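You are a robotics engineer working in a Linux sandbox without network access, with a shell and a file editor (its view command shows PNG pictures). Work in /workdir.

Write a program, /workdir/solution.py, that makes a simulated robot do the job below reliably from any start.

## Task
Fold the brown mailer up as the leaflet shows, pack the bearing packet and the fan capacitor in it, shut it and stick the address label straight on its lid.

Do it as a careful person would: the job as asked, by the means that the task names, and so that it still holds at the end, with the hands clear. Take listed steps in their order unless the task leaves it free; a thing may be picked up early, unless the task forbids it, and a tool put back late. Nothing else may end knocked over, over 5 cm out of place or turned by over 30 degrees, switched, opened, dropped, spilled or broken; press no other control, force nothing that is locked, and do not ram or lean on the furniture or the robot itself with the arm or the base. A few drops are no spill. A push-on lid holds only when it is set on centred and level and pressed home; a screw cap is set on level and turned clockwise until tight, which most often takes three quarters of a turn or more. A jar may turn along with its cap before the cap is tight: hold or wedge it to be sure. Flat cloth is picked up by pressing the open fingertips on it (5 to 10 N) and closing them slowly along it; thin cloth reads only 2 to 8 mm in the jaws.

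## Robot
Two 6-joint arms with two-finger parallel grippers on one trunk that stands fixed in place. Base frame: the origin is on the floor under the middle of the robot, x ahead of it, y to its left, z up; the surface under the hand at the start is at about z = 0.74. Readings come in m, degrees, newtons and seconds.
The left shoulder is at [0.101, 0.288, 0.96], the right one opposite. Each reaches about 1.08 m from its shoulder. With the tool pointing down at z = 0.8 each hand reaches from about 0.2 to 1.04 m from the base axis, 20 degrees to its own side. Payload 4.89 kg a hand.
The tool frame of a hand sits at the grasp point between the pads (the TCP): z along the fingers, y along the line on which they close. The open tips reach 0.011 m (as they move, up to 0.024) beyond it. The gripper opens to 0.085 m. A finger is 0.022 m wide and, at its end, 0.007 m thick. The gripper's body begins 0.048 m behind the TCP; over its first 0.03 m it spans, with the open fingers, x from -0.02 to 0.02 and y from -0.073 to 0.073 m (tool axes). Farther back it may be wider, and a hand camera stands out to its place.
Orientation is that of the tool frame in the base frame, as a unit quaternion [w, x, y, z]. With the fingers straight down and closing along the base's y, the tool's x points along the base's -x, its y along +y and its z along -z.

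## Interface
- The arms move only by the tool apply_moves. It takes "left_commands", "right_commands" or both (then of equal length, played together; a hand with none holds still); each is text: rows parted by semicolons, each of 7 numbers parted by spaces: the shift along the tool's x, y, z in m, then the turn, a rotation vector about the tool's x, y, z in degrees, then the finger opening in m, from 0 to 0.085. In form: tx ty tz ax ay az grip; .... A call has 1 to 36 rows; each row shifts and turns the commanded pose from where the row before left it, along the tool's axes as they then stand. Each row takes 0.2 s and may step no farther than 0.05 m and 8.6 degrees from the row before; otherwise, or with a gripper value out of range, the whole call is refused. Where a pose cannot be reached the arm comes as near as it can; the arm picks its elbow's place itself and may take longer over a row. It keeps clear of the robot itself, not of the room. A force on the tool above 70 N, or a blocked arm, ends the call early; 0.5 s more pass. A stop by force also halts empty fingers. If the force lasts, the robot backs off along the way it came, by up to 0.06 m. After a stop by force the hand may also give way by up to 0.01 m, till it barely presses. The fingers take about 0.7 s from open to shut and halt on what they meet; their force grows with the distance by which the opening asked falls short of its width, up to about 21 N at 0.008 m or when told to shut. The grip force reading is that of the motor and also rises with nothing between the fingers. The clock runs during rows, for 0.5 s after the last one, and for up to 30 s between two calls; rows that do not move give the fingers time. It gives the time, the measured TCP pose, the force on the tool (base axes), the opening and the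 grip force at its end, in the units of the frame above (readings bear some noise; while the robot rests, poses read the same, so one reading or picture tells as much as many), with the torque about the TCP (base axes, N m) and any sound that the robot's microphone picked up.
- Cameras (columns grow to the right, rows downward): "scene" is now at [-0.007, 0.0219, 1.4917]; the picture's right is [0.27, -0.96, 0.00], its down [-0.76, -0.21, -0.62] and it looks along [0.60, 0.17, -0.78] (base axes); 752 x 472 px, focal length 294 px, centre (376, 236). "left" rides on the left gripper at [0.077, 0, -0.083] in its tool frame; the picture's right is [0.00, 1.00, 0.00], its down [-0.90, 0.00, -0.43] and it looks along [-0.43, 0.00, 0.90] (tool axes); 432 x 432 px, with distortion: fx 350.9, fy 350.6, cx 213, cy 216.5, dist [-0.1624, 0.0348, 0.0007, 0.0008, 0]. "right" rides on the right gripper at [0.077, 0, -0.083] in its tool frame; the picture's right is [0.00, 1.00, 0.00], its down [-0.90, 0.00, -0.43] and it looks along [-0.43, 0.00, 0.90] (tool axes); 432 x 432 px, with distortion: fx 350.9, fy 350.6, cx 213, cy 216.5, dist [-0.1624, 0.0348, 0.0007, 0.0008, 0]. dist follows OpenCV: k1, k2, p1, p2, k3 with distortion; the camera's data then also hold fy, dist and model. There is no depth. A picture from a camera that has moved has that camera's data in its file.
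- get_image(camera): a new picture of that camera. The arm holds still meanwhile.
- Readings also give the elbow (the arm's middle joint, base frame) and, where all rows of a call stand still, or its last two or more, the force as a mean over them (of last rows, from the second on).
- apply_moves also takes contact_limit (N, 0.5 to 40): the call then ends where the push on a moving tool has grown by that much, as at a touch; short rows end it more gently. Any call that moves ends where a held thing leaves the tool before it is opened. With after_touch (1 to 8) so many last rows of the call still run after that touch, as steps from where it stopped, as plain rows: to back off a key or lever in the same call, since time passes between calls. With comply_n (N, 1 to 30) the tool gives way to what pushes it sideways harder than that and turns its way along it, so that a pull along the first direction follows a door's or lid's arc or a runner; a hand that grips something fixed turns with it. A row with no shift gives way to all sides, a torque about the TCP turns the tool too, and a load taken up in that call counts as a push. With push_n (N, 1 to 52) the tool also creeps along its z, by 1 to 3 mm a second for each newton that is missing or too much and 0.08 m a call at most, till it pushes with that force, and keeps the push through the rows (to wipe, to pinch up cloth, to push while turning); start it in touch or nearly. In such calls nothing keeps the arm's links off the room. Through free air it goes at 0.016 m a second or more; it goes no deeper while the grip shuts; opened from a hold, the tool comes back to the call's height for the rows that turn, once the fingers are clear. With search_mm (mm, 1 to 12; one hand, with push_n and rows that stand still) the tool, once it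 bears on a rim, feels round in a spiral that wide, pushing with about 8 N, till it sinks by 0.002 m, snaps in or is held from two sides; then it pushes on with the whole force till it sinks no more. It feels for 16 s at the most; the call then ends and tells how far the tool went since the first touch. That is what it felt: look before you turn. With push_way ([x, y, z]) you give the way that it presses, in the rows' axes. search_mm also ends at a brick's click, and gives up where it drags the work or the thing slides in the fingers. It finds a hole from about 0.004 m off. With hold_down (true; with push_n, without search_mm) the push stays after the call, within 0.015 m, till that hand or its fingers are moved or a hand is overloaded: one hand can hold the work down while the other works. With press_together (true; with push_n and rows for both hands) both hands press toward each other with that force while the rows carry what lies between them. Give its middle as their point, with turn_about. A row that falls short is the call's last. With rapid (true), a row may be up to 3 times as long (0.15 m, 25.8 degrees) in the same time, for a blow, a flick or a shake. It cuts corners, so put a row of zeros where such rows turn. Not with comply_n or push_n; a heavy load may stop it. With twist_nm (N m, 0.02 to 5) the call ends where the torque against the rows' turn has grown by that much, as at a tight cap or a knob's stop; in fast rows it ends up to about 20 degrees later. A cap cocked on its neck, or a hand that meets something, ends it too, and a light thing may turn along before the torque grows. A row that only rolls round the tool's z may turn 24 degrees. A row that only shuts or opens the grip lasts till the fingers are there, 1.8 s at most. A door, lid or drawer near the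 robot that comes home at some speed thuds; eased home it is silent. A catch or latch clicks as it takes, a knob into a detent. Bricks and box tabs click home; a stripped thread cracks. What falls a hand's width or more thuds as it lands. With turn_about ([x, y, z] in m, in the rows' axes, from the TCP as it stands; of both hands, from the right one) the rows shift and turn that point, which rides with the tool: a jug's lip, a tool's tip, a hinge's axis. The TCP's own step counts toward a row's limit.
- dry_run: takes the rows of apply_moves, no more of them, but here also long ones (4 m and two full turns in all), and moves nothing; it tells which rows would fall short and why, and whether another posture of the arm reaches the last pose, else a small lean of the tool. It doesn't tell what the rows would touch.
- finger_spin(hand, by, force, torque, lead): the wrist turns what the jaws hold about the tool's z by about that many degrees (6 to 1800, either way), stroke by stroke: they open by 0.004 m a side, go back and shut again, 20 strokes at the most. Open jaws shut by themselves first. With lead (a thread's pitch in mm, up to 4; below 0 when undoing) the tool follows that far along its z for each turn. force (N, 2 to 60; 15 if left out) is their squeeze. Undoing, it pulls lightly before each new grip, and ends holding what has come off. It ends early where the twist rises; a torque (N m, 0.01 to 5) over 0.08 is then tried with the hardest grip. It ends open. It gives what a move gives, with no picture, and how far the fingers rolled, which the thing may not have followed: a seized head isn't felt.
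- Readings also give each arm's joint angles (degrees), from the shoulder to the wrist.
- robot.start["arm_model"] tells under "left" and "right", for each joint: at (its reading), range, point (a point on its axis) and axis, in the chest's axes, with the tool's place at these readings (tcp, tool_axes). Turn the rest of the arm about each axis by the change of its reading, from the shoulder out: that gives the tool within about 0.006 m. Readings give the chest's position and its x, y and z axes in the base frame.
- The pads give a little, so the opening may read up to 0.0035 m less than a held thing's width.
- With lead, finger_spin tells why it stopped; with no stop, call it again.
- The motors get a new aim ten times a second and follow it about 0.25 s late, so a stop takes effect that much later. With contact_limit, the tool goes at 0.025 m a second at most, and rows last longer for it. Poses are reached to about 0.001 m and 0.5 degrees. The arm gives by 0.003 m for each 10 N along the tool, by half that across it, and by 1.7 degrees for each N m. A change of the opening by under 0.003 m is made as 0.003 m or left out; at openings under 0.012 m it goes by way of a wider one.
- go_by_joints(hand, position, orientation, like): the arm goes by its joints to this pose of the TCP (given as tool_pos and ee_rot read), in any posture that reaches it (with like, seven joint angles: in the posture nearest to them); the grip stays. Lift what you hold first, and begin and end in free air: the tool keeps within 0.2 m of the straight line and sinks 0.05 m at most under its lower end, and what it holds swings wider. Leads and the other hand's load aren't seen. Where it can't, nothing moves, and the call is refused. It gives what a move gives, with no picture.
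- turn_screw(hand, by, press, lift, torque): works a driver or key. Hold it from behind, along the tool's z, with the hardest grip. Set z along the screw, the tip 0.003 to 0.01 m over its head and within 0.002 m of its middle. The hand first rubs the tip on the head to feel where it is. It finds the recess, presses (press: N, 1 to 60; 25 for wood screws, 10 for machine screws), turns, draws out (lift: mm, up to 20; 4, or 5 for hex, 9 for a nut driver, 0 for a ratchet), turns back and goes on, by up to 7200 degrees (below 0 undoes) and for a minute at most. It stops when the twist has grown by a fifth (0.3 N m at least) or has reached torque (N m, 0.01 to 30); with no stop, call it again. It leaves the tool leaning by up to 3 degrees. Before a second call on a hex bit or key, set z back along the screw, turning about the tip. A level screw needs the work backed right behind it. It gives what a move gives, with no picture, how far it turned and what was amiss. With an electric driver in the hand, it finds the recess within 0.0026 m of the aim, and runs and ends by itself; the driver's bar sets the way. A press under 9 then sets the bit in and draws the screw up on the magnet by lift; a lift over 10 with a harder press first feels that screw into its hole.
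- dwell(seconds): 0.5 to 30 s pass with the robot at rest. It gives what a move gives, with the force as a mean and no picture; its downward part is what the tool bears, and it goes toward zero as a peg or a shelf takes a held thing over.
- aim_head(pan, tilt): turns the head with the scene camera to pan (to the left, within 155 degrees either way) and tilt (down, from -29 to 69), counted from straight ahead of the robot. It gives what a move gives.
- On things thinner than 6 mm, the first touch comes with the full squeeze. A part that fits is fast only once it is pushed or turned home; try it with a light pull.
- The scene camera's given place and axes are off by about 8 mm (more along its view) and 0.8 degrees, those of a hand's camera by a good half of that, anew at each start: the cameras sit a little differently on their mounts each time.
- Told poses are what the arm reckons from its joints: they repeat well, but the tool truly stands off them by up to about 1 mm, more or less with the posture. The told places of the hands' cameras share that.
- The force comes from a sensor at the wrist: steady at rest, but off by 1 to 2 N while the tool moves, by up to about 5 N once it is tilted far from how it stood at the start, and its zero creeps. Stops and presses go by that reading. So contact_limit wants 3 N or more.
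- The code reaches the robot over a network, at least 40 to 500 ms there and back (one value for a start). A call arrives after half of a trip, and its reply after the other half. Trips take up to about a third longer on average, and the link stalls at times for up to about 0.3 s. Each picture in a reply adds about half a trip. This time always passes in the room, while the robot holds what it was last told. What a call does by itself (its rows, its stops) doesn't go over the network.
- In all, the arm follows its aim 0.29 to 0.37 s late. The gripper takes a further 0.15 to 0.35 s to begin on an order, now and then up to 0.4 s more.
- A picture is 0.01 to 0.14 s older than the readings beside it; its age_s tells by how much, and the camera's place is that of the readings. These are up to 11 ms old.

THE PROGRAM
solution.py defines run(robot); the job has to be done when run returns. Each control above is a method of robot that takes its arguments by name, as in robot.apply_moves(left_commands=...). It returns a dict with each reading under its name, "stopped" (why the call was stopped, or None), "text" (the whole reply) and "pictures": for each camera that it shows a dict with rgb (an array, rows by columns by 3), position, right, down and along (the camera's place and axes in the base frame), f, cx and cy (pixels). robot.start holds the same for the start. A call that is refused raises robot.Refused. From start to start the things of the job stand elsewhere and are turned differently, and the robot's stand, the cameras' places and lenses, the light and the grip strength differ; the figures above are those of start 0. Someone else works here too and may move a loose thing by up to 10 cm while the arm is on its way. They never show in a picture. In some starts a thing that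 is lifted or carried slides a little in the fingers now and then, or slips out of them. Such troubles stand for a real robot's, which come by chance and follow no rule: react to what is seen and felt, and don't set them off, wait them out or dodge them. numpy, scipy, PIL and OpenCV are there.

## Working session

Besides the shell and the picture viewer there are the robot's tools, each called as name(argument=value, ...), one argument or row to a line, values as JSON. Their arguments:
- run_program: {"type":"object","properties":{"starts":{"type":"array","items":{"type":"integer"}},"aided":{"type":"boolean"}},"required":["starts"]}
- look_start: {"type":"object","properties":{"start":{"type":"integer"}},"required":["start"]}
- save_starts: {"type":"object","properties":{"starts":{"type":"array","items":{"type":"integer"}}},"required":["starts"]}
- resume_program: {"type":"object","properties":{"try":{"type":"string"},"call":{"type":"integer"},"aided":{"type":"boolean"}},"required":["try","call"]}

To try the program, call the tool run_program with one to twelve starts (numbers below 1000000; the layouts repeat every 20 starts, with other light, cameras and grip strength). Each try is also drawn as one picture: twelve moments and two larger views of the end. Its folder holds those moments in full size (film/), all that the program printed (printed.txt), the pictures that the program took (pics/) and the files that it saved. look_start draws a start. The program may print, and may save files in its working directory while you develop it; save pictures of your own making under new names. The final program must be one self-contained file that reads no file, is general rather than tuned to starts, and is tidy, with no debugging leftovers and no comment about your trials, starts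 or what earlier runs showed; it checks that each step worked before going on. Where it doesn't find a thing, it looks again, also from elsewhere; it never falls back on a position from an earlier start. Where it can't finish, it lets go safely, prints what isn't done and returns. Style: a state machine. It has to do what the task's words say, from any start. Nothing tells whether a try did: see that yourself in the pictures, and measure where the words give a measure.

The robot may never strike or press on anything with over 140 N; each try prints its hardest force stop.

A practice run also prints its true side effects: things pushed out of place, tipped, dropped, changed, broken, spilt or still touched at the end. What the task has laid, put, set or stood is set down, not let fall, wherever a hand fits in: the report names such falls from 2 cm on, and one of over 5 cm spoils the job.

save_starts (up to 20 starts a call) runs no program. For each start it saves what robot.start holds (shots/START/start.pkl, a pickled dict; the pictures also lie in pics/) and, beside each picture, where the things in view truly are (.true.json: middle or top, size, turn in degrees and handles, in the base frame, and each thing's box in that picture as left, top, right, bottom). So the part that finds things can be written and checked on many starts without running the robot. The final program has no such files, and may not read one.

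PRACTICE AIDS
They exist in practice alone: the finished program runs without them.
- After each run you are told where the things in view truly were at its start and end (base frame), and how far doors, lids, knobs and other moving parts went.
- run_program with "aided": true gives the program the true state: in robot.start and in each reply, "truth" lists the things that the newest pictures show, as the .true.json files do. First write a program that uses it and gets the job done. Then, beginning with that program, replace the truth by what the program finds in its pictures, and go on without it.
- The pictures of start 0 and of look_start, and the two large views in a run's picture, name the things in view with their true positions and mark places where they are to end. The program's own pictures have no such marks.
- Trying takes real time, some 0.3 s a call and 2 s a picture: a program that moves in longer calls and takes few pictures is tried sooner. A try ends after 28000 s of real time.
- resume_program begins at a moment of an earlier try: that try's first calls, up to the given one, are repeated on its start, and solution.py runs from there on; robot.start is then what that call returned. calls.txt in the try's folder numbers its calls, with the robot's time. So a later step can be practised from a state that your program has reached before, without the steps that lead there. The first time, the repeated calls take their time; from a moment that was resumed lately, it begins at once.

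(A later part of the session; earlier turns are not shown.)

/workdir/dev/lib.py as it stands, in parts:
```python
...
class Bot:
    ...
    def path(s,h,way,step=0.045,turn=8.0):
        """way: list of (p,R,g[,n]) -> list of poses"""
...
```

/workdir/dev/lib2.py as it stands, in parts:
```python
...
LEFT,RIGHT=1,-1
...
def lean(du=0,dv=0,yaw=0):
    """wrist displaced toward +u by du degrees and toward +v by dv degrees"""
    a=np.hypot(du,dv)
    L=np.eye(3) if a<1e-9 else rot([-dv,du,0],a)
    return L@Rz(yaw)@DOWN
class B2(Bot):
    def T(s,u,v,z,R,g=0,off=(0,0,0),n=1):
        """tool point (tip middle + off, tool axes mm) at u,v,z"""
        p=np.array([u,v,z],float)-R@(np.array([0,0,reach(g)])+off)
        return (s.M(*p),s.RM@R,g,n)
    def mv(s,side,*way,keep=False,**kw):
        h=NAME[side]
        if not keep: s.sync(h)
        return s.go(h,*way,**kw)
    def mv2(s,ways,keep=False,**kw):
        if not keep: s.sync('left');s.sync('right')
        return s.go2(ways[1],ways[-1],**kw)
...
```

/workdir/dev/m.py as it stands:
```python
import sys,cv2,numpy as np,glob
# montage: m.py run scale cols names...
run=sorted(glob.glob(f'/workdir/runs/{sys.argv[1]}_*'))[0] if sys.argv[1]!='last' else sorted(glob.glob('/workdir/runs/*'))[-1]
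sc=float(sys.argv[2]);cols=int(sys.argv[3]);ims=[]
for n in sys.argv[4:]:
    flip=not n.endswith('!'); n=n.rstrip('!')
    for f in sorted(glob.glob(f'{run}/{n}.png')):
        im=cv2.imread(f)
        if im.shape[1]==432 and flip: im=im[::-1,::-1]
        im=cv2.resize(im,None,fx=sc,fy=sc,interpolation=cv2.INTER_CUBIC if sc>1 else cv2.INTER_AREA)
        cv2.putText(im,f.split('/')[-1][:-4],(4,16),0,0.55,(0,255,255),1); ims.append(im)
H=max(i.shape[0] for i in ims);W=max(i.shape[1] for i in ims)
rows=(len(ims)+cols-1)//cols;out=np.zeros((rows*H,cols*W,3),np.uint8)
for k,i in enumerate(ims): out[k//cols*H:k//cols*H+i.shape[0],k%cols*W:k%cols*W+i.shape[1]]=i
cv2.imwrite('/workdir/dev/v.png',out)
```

resume_program(
  try="033_start0",
  call=220,
  aided=true,
)

```text
start 0: the program ran to its end; ended at 490 s after 14 calls; force stops 0; side effects: spares label is still touched; picture: runs/035_start0/film.png
truly, at the start (base frame, m): brown mailer middle [0.49, 0.082, 0.741], turned -89.0 degrees; bearing packet middle [0.679, 0.474, 0.749], turned 154.0 degrees; brown mailer inside top [0.494, 0.082, 0.743], turned -89.0 degrees; fan capacitor middle [0.579, 0.408, 0.749], turned 7.0 degrees; address label middle [0.745, -0.123, 0.81], turned -117.0 degrees; brown mailer right lid wing middle [0.677, -0.027, 0.741], turned to 0.0 degrees (shut 90.0, open 0.0); brown mailer right back ear middle [0.583, -0.04, 0.741], turned to 0.0 degrees (shut 90.0, open 0.0); brown mailer left inner wall middle [0.489, 0.281, 0.741], turned to 0.0 degrees (shut 90.0, open 0.0); label feeder middle [0.794, -0.147, 0.792], turned -117.0 degrees; brown mailer right wall top middle [0.492, -0.083, 0.741], turned to 0.0 degrees (shut 90.0, open 0.0); brown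 mailer right outer wall middle [0.492, -0.048, 0.741], turned to 0.0 degrees (shut 90.0, open 0.0); brown mailer lid middle [0.675, 0.083, 0.741], turned to -0.0 degrees (shut 90.0, open 0.0); brown mailer right inner wall middle [0.492, -0.118, 0.741], turned to 0.0 degrees (shut 90.0, open 0.0); brown mailer left wall top middle [0.489, 0.246, 0.741], turned to 0.0 degrees (shut 90.0, open 0.0); brown mailer back wall middle [0.584, 0.083, 0.741], turned to -0.0 degrees (shut 90.0, open 0.0); brown mailer tuck flap middle [0.763, 0.084, 0.741], turned to -0.0 degrees (shut 90.0, open 0.0)
truly, at the end (base frame, m): bearing packet middle [0.679, 0.474, 0.749], turned 154.0 degrees; fan capacitor middle [0.579, 0.408, 0.749], turned 7.0 degrees; address label middle [0.711, -0.105, 0.884], turned -117.0 degrees; brown mailer right wall top middle [0.531, -0.043, 0.805], turned to 87.3 degrees (shut 90.0, open 0.0); brown mailer back wall middle [0.601, 0.046, 0.773], turned to 91.2 degrees (shut 90.0, open 0.0); label feeder middle [0.794, -0.147, 0.792], turned -117.0 degrees; brown mailer left wall top middle [0.549, 0.146, 0.805], turned to 84.4 degrees (shut 90.0, open 0.0); brown mailer right outer wall middle [0.531, -0.047, 0.773], turned to 89.6 degrees (shut 90.0, open 0.0); brown mailer right inner wall middle [0.531, -0.04, 0.774], turned to 93.1 degrees (shut 90.0, open 0.0); brown mailer lid middle [0.54, 0.051, 0.805], turned to 88.4 degrees (shut 90.0, open 0.0); brown mailer left inner wall middle [0.549, 0.142, 0.774], turned to 94.9 degrees (shut 90.0, open 0.0); brown mailer tuck flap middle [0.481, 0.057, 0.777], turned to 91.2 degrees (shut 90.0, open 0.0); brown mailer front wall middle [0.478, 0.058, 0.773], turned to 89.2 degrees (shut 90.0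, open 0.0); leaflet middle [0.977, 0.214, 0.873], turned -88.0 degrees
truly, parts that move: brown mailer right lid wing turns from 90 (shut) to 0 (open) degrees: 0 at the start, 0 to 89 on the way, 87.9 at the end; brown mailer right back ear turns from 90 (shut) to 0 (open) degrees: 0 at the start, 0 to 0 on the way, 0 at the end; brown mailer left inner wall turns from 90 (shut) to 0 (open) degrees: 0 at the start, 0 to 94.9 on the way, 94.9 at the end; brown mailer right wall top turns from 90 (shut) to 0 (open) degrees: 0 at the start, 0 to 87.3 on the way, 87.3 at the end; brown mailer right outer wall turns from 90 (shut) to 0 (open) degrees: 0 at the start, 0 to 89.6 on the way, 89.6 at the end; brown mailer lid turns from 90 (shut) to 0 (open) degrees: -0 at the start, -0 to 88.4 on the way, 88.4 at the end; brown mailer right inner wall turns from 90 (shut) to 0 (open) degrees: 0 at the start, 0 to 93.9 on the way, 93.1 at the end; brown mailer left wall top turns from 90 (shut) to 0 (open) degrees: 0 at the start, 0 to 84.4 on the way, 84.4 at the end
```

```bash
cd /workdir; dev/l;  python3 dev/m.py last 0.8 4 'h?' 'l?'
```

```text
[472] pre l:-141.6,178.7,190.3 F=-1.8,3.1,-3.0 w=85.3 r:-110.8,-0.1,141.8 F=2.0,-1.2,1.1 w=34.0 | B=91 lid=88 tuck=91 Lo=90 Lt=84 Li=95 Ro=90 Rt=86 Ri=94 wL=89 wR=89 @[0.529,0.047,0.741]-91.0t0
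every row is in reach
[475] in r:-49.0,-0.6,80.9 F=1.7,-2.3,1.3 w=34.0 | @[0.54,0.052,0.741]-96.0t0
    [([0.745, -0.123, 0.81], [0.06, 0.09, 0.0], -117.0, 0, [0.809, 0.811])]
[481] shut r:-48.4,0.1,87.0 e=1.6,0.1,4.9 F=5.3,-2.5,9.8 w=1.4 | F=89 @
    [([0.746, -0.123, 0.817], [0.06, 0.09, 0.0], -117.0, 0, [0.81, 0.824])]
[483] lift r:-50.1,-0.3,92.6 F=1.4,-1.6,1.1 w=0.3
    [([0.744, -0.123, 0.82], [0.06, 0.09, 0.0], -117.0, 8, [0.81, 0.83])]
[486] lift r:-55.7,-0.3,121.7 F=1.7,-2.3,0.7 w=0.3
    [([0.734, -0.118, 0.834], [0.06, 0.09, 0.0], -117.0, 34, [0.81, 0.859])]
[489] lift r:-80.8,0.7,172.1 F=2.5,-2.0,0.5 w=0.3
    [([0.711, -0.105, 0.883], [0.06, 0.09, 0.0], -117.0, 37, [0.858, 0.909])]
```

View /workdir/dev/v.png

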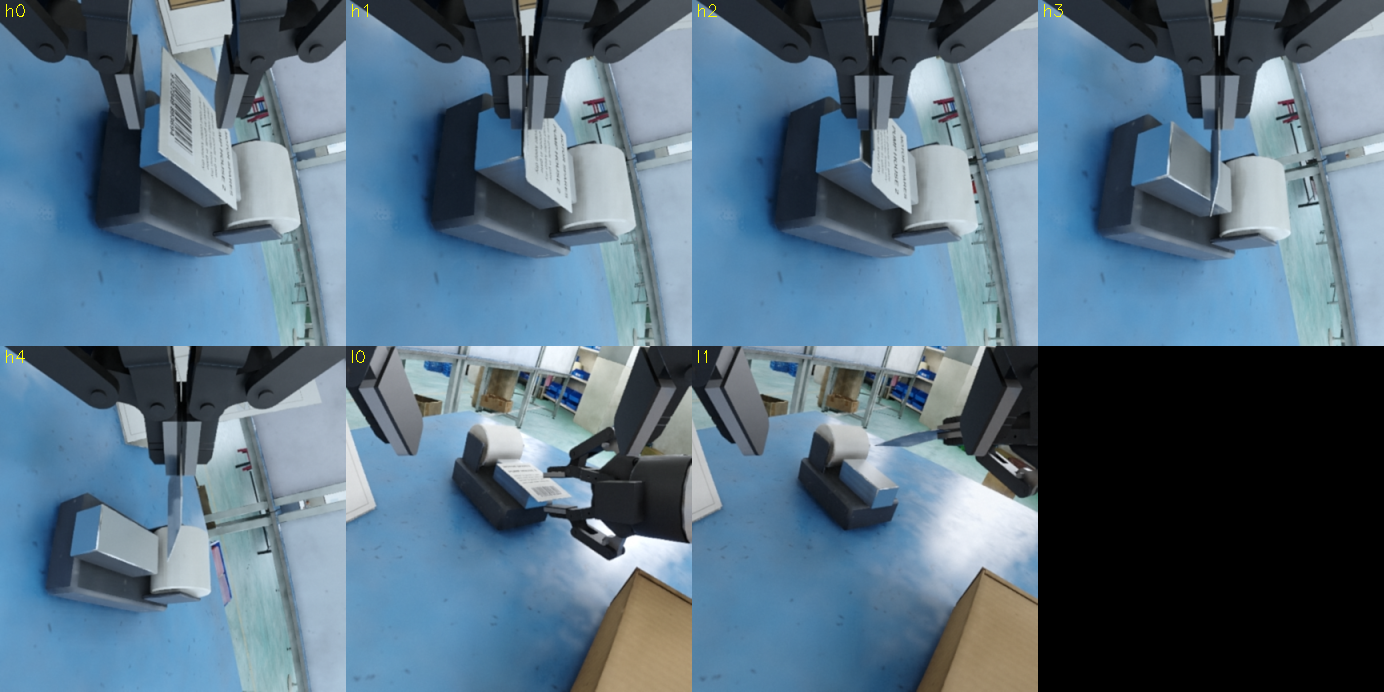

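```bash
cd /workdir; cp solution.py dev/label035.py; tail -1 runs/035*/calls.txt; cat > solution.py <<'E'
import sys,re; sys.path.insert(0,'/workdir/dev')
from steps import *
def lab(b):
    log('   ',[(np.round(b.loc(np.array(t['centre']))),t['yaw'],t['tilt'],t.get('foot_top_z')) for t in b.last['truth'] if 'address' in t['name']])
def run(robot):
    b=B2(robot);T=b.T
    b.g={'left':0,'right':0}
    b.C=np.array([0.540,0.0515,0.74]);b.RM=Rz(-6)
    R=lean(-60,0,90);V=-21
    RL=lean(15,15,-90)
    b.mv2({-1:[T(0,-100,170,R),T(-10,V,130,R)],1:[T(80,150,190,lean(10,45,-90))]},tag='pre')
    b.pic('scene','s0');b.pic('left','l0');lab(b)
    def at(z,g=0,du=0,n=3): return T(45-np.sqrt(70**2-(z-66)**2)+du,V,z,R,g,n=n)
    for z in(110,100,90,80,75):
        b.mv(RIGHT,at(z),keep=True,tag=f'z{z}');b.pic('right',f'h{z}');lab(b)
    b.mv(LEFT,T(40,V+20,110,RL),T(25,V,75,RL),T(25,V,67,RL,n=5),tag='press');lab(b)
    b.pic('scene','s1')
    b.mv(RIGHT,at(78,0.008,n=4),keep=True,tag='open');b.pic('right','k0');lab(b)
    b.mv(RIGHT,at(78,0.008,-12,n=4),keep=True,tag='back');b.pic('right','k1');lab(b)
    b.mv(RIGHT,at(78,0.008,-30,n=6),keep=True,tag='back');b.pic('right','k2');lab(b)
    b.mv(RIGHT,at(100,0.008,-70,n=6),keep=True,tag='back');b.pic('right','k3');lab(b)
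    b.pic('scene','s2')
E
```

```text
234 489.8 s get_image
```

resume_program(
  try="035_start0",
  call=234,
  aided=true,
)

```text
start 0: the program ran to its end; ended at 512 s after 24 calls; force stops 0; side effects: spares label is still touched; spares box lid is still touched; picture: runs/036_start0/film.png
truly, at the start (base frame, m): brown mailer middle [0.49, 0.082, 0.741], turned -89.0 degrees; bearing packet middle [0.679, 0.474, 0.749], turned 154.0 degrees; brown mailer inside top [0.494, 0.082, 0.743], turned -89.0 degrees; fan capacitor middle [0.579, 0.408, 0.749], turned 7.0 degrees; address label middle [0.745, -0.123, 0.81], turned -117.0 degrees; brown mailer right lid wing middle [0.677, -0.027, 0.741], turned to 0.0 degrees (shut 90.0, open 0.0); brown mailer right back ear middle [0.583, -0.04, 0.741], turned to 0.0 degrees (shut 90.0, open 0.0); brown mailer left inner wall middle [0.489, 0.281, 0.741], turned to 0.0 degrees (shut 90.0, open 0.0); label feeder middle [0.794, -0.147, 0.792], turned -117.0 degrees; brown mailer right wall top middle [0.492, -0.083, 0.741], turned to 0.0 degrees (shut 90.0, open 0.0); brown mailer right outer wall middle [0.492, -0.048, 0.741], turned to 0.0 degrees (shut 90.0, open 0.0); brown mailer lid middle [0.675, 0.083, 0.741], turned to -0.0 degrees (shut 90.0, open 0.0); brown mailer right inner wall middle [0.492, -0.118, 0.741], turned to 0.0 degrees (shut 90.0, open 0.0); brown mailer left wall top middle [0.489, 0.246, 0.741], turned to 0.0 degrees (shut 90.0, open 0.0); brown mailer back wall middle [0.584, 0.083, 0.741], turned to -0.0 degrees (shut 90.0, open 0.0); brown mailer tuck flap middle [0.763, 0.084, 0.741], turned to -0.0 degrees (shut 90.0, open 0.0)
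truly, at the end (base frame, m): brown mailer middle [0.539, 0.051, 0.741], turned -96.0 degrees; bearing packet middle [0.679, 0.474, 0.749], turned 154.0 degrees; fan capacitor middle [0.579, 0.408, 0.749], turned 7.0 degrees; address label middle [0.539, 0.031, 0.806], turned -96.0 degrees; brown mailer lid middle [0.539, 0.051, 0.804], turned to 89.3 degrees (shut 90.0, open 0.0); brown mailer back wall middle [0.599, 0.045, 0.773], turned to 91.2 degrees (shut 90.0, open 0.0); brown mailer right wall top middle [0.529, -0.044, 0.805], turned to 87.3 degrees (shut 90.0, open 0.0); brown mailer tuck flap middle [0.48, 0.057, 0.775], turned to 90.3 degrees (shut 90.0, open 0.0); brown mailer front wall middle [0.477, 0.057, 0.773], turned to 89.2 degrees (shut 90.0, open 0.0); brown mailer right lid wing middle [0.529, -0.037, 0.781], turned to 88.0 degrees (shut 90.0, open 0.0); brown mailer right inner wall middle [0.53, -0.041, 0.774], turned to 93.0 degrees (shut 90.0, open 0.0); brown mailer right outer wall middle [0.529, -0.047, 0.773], turned to 89.6 degrees (shut 90.0, open 0.0); brown mailer left wall top middle [0.548, 0.145, 0.805], turned to 84.5 degrees (shut 90.0, open 0.0); brown mailer left lid wing middle [0.547, 0.138, 0.781], turned to 89.0 degrees (shut 90.0, open 0.0); brown mailer right front ear middle [0.495, -0.041, 0.772], turned to 89.5 degrees (shut 90.0, open 0.0); brown mailer left inner wall middle [0.548, 0.142, 0.774], turned to 94.9 degrees (shut 90.0, open 0.0)
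truly, parts that move: brown mailer right lid wing turns from 90 (shut) to 0 (open) degrees: 0 at the start, 0 to 89 on the way, 88 at the end; brown mailer right back ear turns from 90 (shut) to 0 (open) degrees: 0 at the start, 0 to 0 on the way, 0 at the end; brown mailer left inner wall turns from 90 (shut) to 0 (open) degrees: 0 at the start, 0 to 94.9 on the way, 94.9 at the end; brown mailer right wall top turns from 90 (shut) to 0 (open) degrees: 0 at the start, 0 to 87.3 on the way, 87.3 at the end; brown mailer right outer wall turns from 90 (shut) to 0 (open) degrees: 0 at the start, 0 to 89.6 on the way, 89.6 at the end; brown mailer lid turns from 90 (shut) to 0 (open) degrees: -0 at the start, -0 to 89.3 on the way, 89.3 at the end; brown mailer right inner wall turns from 90 (shut) to 0 (open) degrees: 0 at the start, 0 to 93.9 on the way, 93 at the end; brown mailer left wall top turns from 90 (shut) to 0 (open) degrees: 0 at the start, 0 to 84.5 on the way, 84.5 at the end
```

```bash
cd /workdir; dev/l;  python3 dev/m.py last 0.7 5 h110 h100 h90 h80 h75 'k?' l0
```

```text
[492] pre l:83.6,166.8,206.8 F=0.1,3.4,-3.6 r:-31.1,-20.7,142.5 F=0.3,-3.1,1.1 w=0.3 | F=89 B=91 lid=88 tuck=91 Lt=84 Li=95 Ro=90 Rt=87 Ri=93 wR=88 @[0.54,0.052,0.741]-96.0t0
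    [(array([ 11., -20., 114.]), -96.0, 37, [0.828, 0.88])]
[494] z110 r:-30.5,-21.4,122.1 F=0.3,-3.1,0.8 w=0.3 | Lo=90 wL=89
    [(array([ 12., -21.,  93.]), -96.0, 38, [0.806, 0.859])]
[495] z100 r:-37.0,-21.2,112.3 F=0.6,-3.6,0.8 w=0.3
    [(array([  8., -21.,  88.]), -96.0, 29, [0.806, 0.85])]
[497] z90 r:-42.0,-20.9,102.4 F=0.5,-2.8,0.5 w=0.3 | eRF=90
    [(array([  6., -21.,  83.]), -96.0, 21, [0.806, 0.84])]
[498] z80 r:-44.5,-21.2,93.0 F=0.5,-2.4,1.0 w=0.3 | @[0.54,0.051,0.741]-96.0t0
    [(array([  4., -20.,  78.]), -96.0, 12, [0.806, 0.83])]
[500] z75 r:-45.5,-21.5,87.7 F=0.5,-2.6,0.9 w=0.3
    [(array([  3., -21.,  76.]), -96.0, 3, [0.806, 0.825])]
[503] press l:31.4,-15.3,92.2 e=0.2,-0.5,2.6 F=-0.7,0.5,6.0 | @[0.539,0.051,0.742]-96.0t0
    [(array([  3., -21.,  75.]), -96.0, 3, [0.806, 0.824])]
[505] open r:-45.2,-21.4,90.0 F=-0.0,-2.5,0.8 w=8.2 | @[0.539,0.051,0.741]-96.0t0
    [(array([  3., -21.,  75.]), -96.0, 2, [0.806, 0.824])]
[507] back r:-57.0,-21.5,90.3 F=0.6,-2.3,0.2 w=8.2
    [(array([  2., -21.,  72.]), -96.0, 2, [0.806, 0.818])]
[509] back r:-75.1,-21.3,90.6 F=0.8,-2.6,0.3 w=8.2
    [(array([  0., -21.,  66.]), -96.0, 1, [0.805, 0.807])]
[511] back r:-107.5,-20.9,112.6 F=0.4,-3.9,0.9 w=8.2
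    [(array([  1., -20.,  66.]), -96.0, 1, [0.805, 0.807])]
```

View /workdir/dev/v.png

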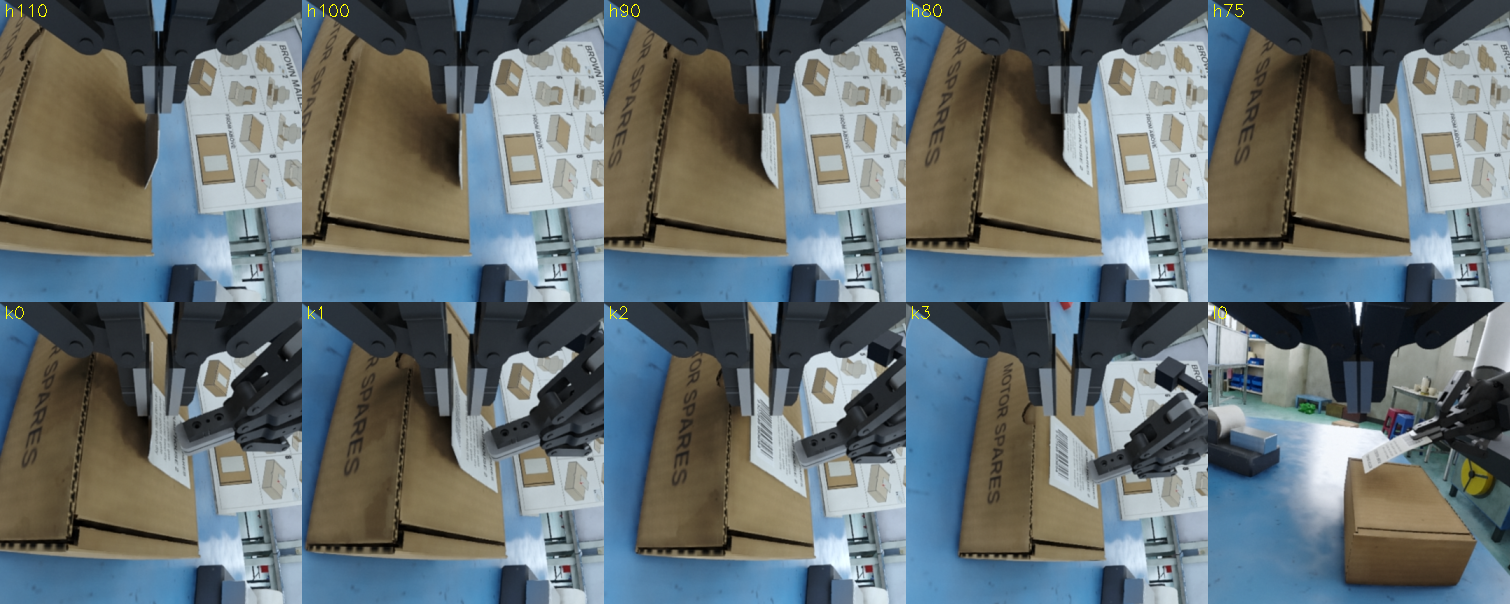

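```bash
cd /workdir; cp solution.py dev/label036.py
python3 - <<'E'
import json,glob,numpy as np,pickle
for s in range(20):
    st=pickle.load(open(f'shots/{s}/start.pkl','rb'));T={}
    for f in glob.glob(f'shots/{s}/pics/*.true.json'):
        for t in json.load(open(f))['things']: T[t['name']]=t
    o=f'{s:2d} '
    for n in('brown mailer','bearing packet','fan capacitor','label feeder','address label'):
        t=T.get(n)
        o+=(f"{n[:3]}({t['centre'][0]:.3f},{t['centre'][1]:+.3f},{t['centre'][2]:.3f},{(t['yaw']+90+180)%360-180:+4.0f}) " if t else n[:3]+' -- ')
    print(o, {tuple(T[n]['size']) for n in T if n in('brown mailer','bearing packet','fan capacitor')}-{(0.196,0.123,0.003),(0.052,0.052,0.018),(0.056,0.041,0.019)} or '',st['head pan, tilt'])
p=st['pictures'];print({k:(v if k!='rgb' else v.shape) for k,v in p['scene'].items()});print({k:(v if k!='rgb' else v.shape) for k,v in p['left'].items()});print(list(st))
E
```

```text
 0 bro(0.490,+0.082,0.741,  +1) bea(0.679,+0.474,0.749,-116) fan(0.579,+0.408,0.749, +97) lab(0.794,-0.147,0.792, -27) add(0.745,-0.123,0.810, -27)   [15.5, 51.6]
 1 bro(0.728,+0.023,0.741,+116) bea(0.544,+0.485,0.749,-138) fan(0.737,+0.407,0.749, -82) lab(0.630,-0.310,0.792, -34) add(0.585,-0.279,0.810, -34)   [9.9, 49.1]
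 2 bro(0.589,+0.108,0.741,-103) bea(0.444,+0.358,0.749,+149) fan(0.431,+0.257,0.749, +37) lab(0.765,-0.230,0.792, -36) add(0.721,-0.198,0.810, -36)   [13.1, 51.8]
 3 bro(0.717,+0.120,0.741, -81) bea(0.726,+0.363,0.749,+106) fan(0.606,+0.441,0.749, +34) lab(0.613,-0.227,0.792, +21) add(0.562,-0.246,0.810, +21)   [9.8, 48.4]
 4 bro(0.741,+0.093,0.741, -75) bea(0.665,+0.408,0.749, +89) fan(0.781,+0.328,0.749,-149) lab(0.850,-0.294,0.792, -37) add(0.806,-0.261,0.810, -37)   [1.2, 45.7]
 5 bro(0.650,+0.256,0.741, -10) bea(0.669,+0.552,0.749, -42) fan(0.881,+0.460,0.749,-145) lab(0.847,-0.144,0.792,  -7) add(0.792,-0.137,0.810,  -7)   [14.0, 44.3]
 6 bro(0.563,+0.084,0.741, +61) bea(0.451,+0.319,0.749, -41) fan(0.552,+0.485,0.749,-103) lab(0.565,-0.278,0.792,  +8) add(0.510,-0.286,0.810,  +8)   [8.6, 53.2]
 7 bro(0.665,-0.043,0.741, +17) bea(0.923,+0.271,0.749, +14) fan(0.816,+0.325,0.749,+140) lab -- add(0.926,-0.406,0.810, +29)   [1.2, 45.7]
 8 bro(0.635,+0.062,0.741, -13) bea(0.930,+0.150,0.749, +63) fan(0.868,+0.310,0.749, +47) lab(0.880,-0.230,0.792,  +3) add(0.825,-0.233,0.810,  +3)   [0.1, 45.6]
 9 bro(0.722,-0.057,0.741, +34) bea(0.668,+0.227,0.749,+110) fan(0.869,+0.235,0.749, -59) lab(0.766,-0.466,0.792, +10) add(0.711,-0.475,0.810, +10)   [-11.3, 48.6]
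10 bro(0.713,+0.056,0.741, -34) bea(0.620,+0.395,0.749, +91) fan(0.784,+0.376,0.749,+148) lab -- add(0.882,-0.254,0.810, +26)   [5.7, 45.2]
11 bro(0.603,+0.013,0.741, +17) bea(0.604,+0.372,0.749, -19) fan(0.642,+0.256,0.749,  +6) lab -- add(0.807,-0.191,0.810, +22)   [3.9, 46.9]
12 bro(0.654,+0.074,0.741,-143) bea(0.764,+0.315,0.749,+141) fan(0.621,+0.412,0.749, -59) lab(0.656,-0.278,0.792,  +8) add(0.601,-0.286,0.810,  +8)   [4.0, 48.5]
13 bro(0.624,+0.017,0.741, +26) bea(0.633,+0.322,0.749, -77) fan(0.780,+0.321,0.749,-125) lab(0.785,-0.245,0.792, +30) add(0.737,-0.273,0.810, +30)   [4.8, 48.7]
14 bro(0.699,-0.147,0.741,+163) bea(0.567,+0.123,0.749,+178) fan(0.724,+0.217,0.749, +56) lab -- add(0.809,-0.424,0.810,  +7)   [-10.5, 47.8]
15 bro(0.631,+0.030,0.741, -25) bea(0.618,+0.330,0.749, -62) fan(0.727,+0.376,0.749,-150) lab(0.803,-0.272,0.792,  +9) add(0.748,-0.281,0.810,  +9)   [4.4, 49.2]
16 bro(0.718,-0.102,0.741,  -7) bea(0.605,+0.190,0.749, -62) fan(0.733,+0.326,0.749,+122) lab(0.816,-0.395,0.792, +23) add(0.766,-0.416,0.810, +23)   [-6.6, 46.1]
17 bro(0.611,+0.143,0.741, -71) bea(0.751,+0.313,0.749, +88) fan(0.623,+0.372,0.749,+165) lab(0.767,-0.244,0.792, -31) add(0.720,-0.216,0.810, -31)   [5.6, 49.6]
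18 bro(0.614,+0.072,0.741, -33) bea(0.538,+0.375,0.749,+107) fan(0.644,+0.333,0.749, +24) lab -- add(0.789,-0.250,0.810, -10)   [10.2, 50.4]
19 bro(0.581,+0.209,0.741, +12) bea(0.721,+0.434,0.749,+105) fan(0.624,+0.496,0.749,-167) lab(0.648,-0.211,0.792, -23) add(0.598,-0.190,0.810, -23)   [14.8, 49.4]
{'position': array([-0.0044,  0.0215,  1.4951]), 'right': array([ 0.2546, -0.9671,  0.    ]), 'down': array([-0.7338, -0.1932, -0.6514]), 'along': array([ 0.6299,  0.1658, -0.7588]), 'f': 293.3, 'cx': 376.0, 'cy': 236.0, 'age_s': 0.101, 'rgb': (472, 752, 3)}
{'position': array([0.3887, 0.4739, 1.0713]), 'right': array([ 1.3e-03,  1.0e+00, -7.0e-04]), 'down': array([ 9.021e-01, -9.000e-04,  4.317e-01]), 'along': array([ 0.4317, -0.0012, -0.9021]), 'f': 350.9, 'cx': 213.0, 'cy': 216.5, 'fy': 350.6, 'dist': array([-0.1624,  0.0348,  0.0007,  0.0008,  0.    ]), 'model': 'radial', 'age_s': 0.07, 'rgb': (432, 432, 3)}
['stopped', 'text', 'clock', 'left_tool_pos', 'left_ee_rot', 'left_contact_force', 'left_torque', 'left_grip_width', 'left_gripper_force', 'left_joint angles', 'left_elbow', 'right_tool_pos', 'right_ee_rot', 'right_contact_force', 'right_torque', 'right_grip_width', 'right_gripper_force', 'right_joint angles', 'right_elbow', 'chest position', 'chest axes', 'head pan, tilt', 'pictures', 'arm_model']
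```

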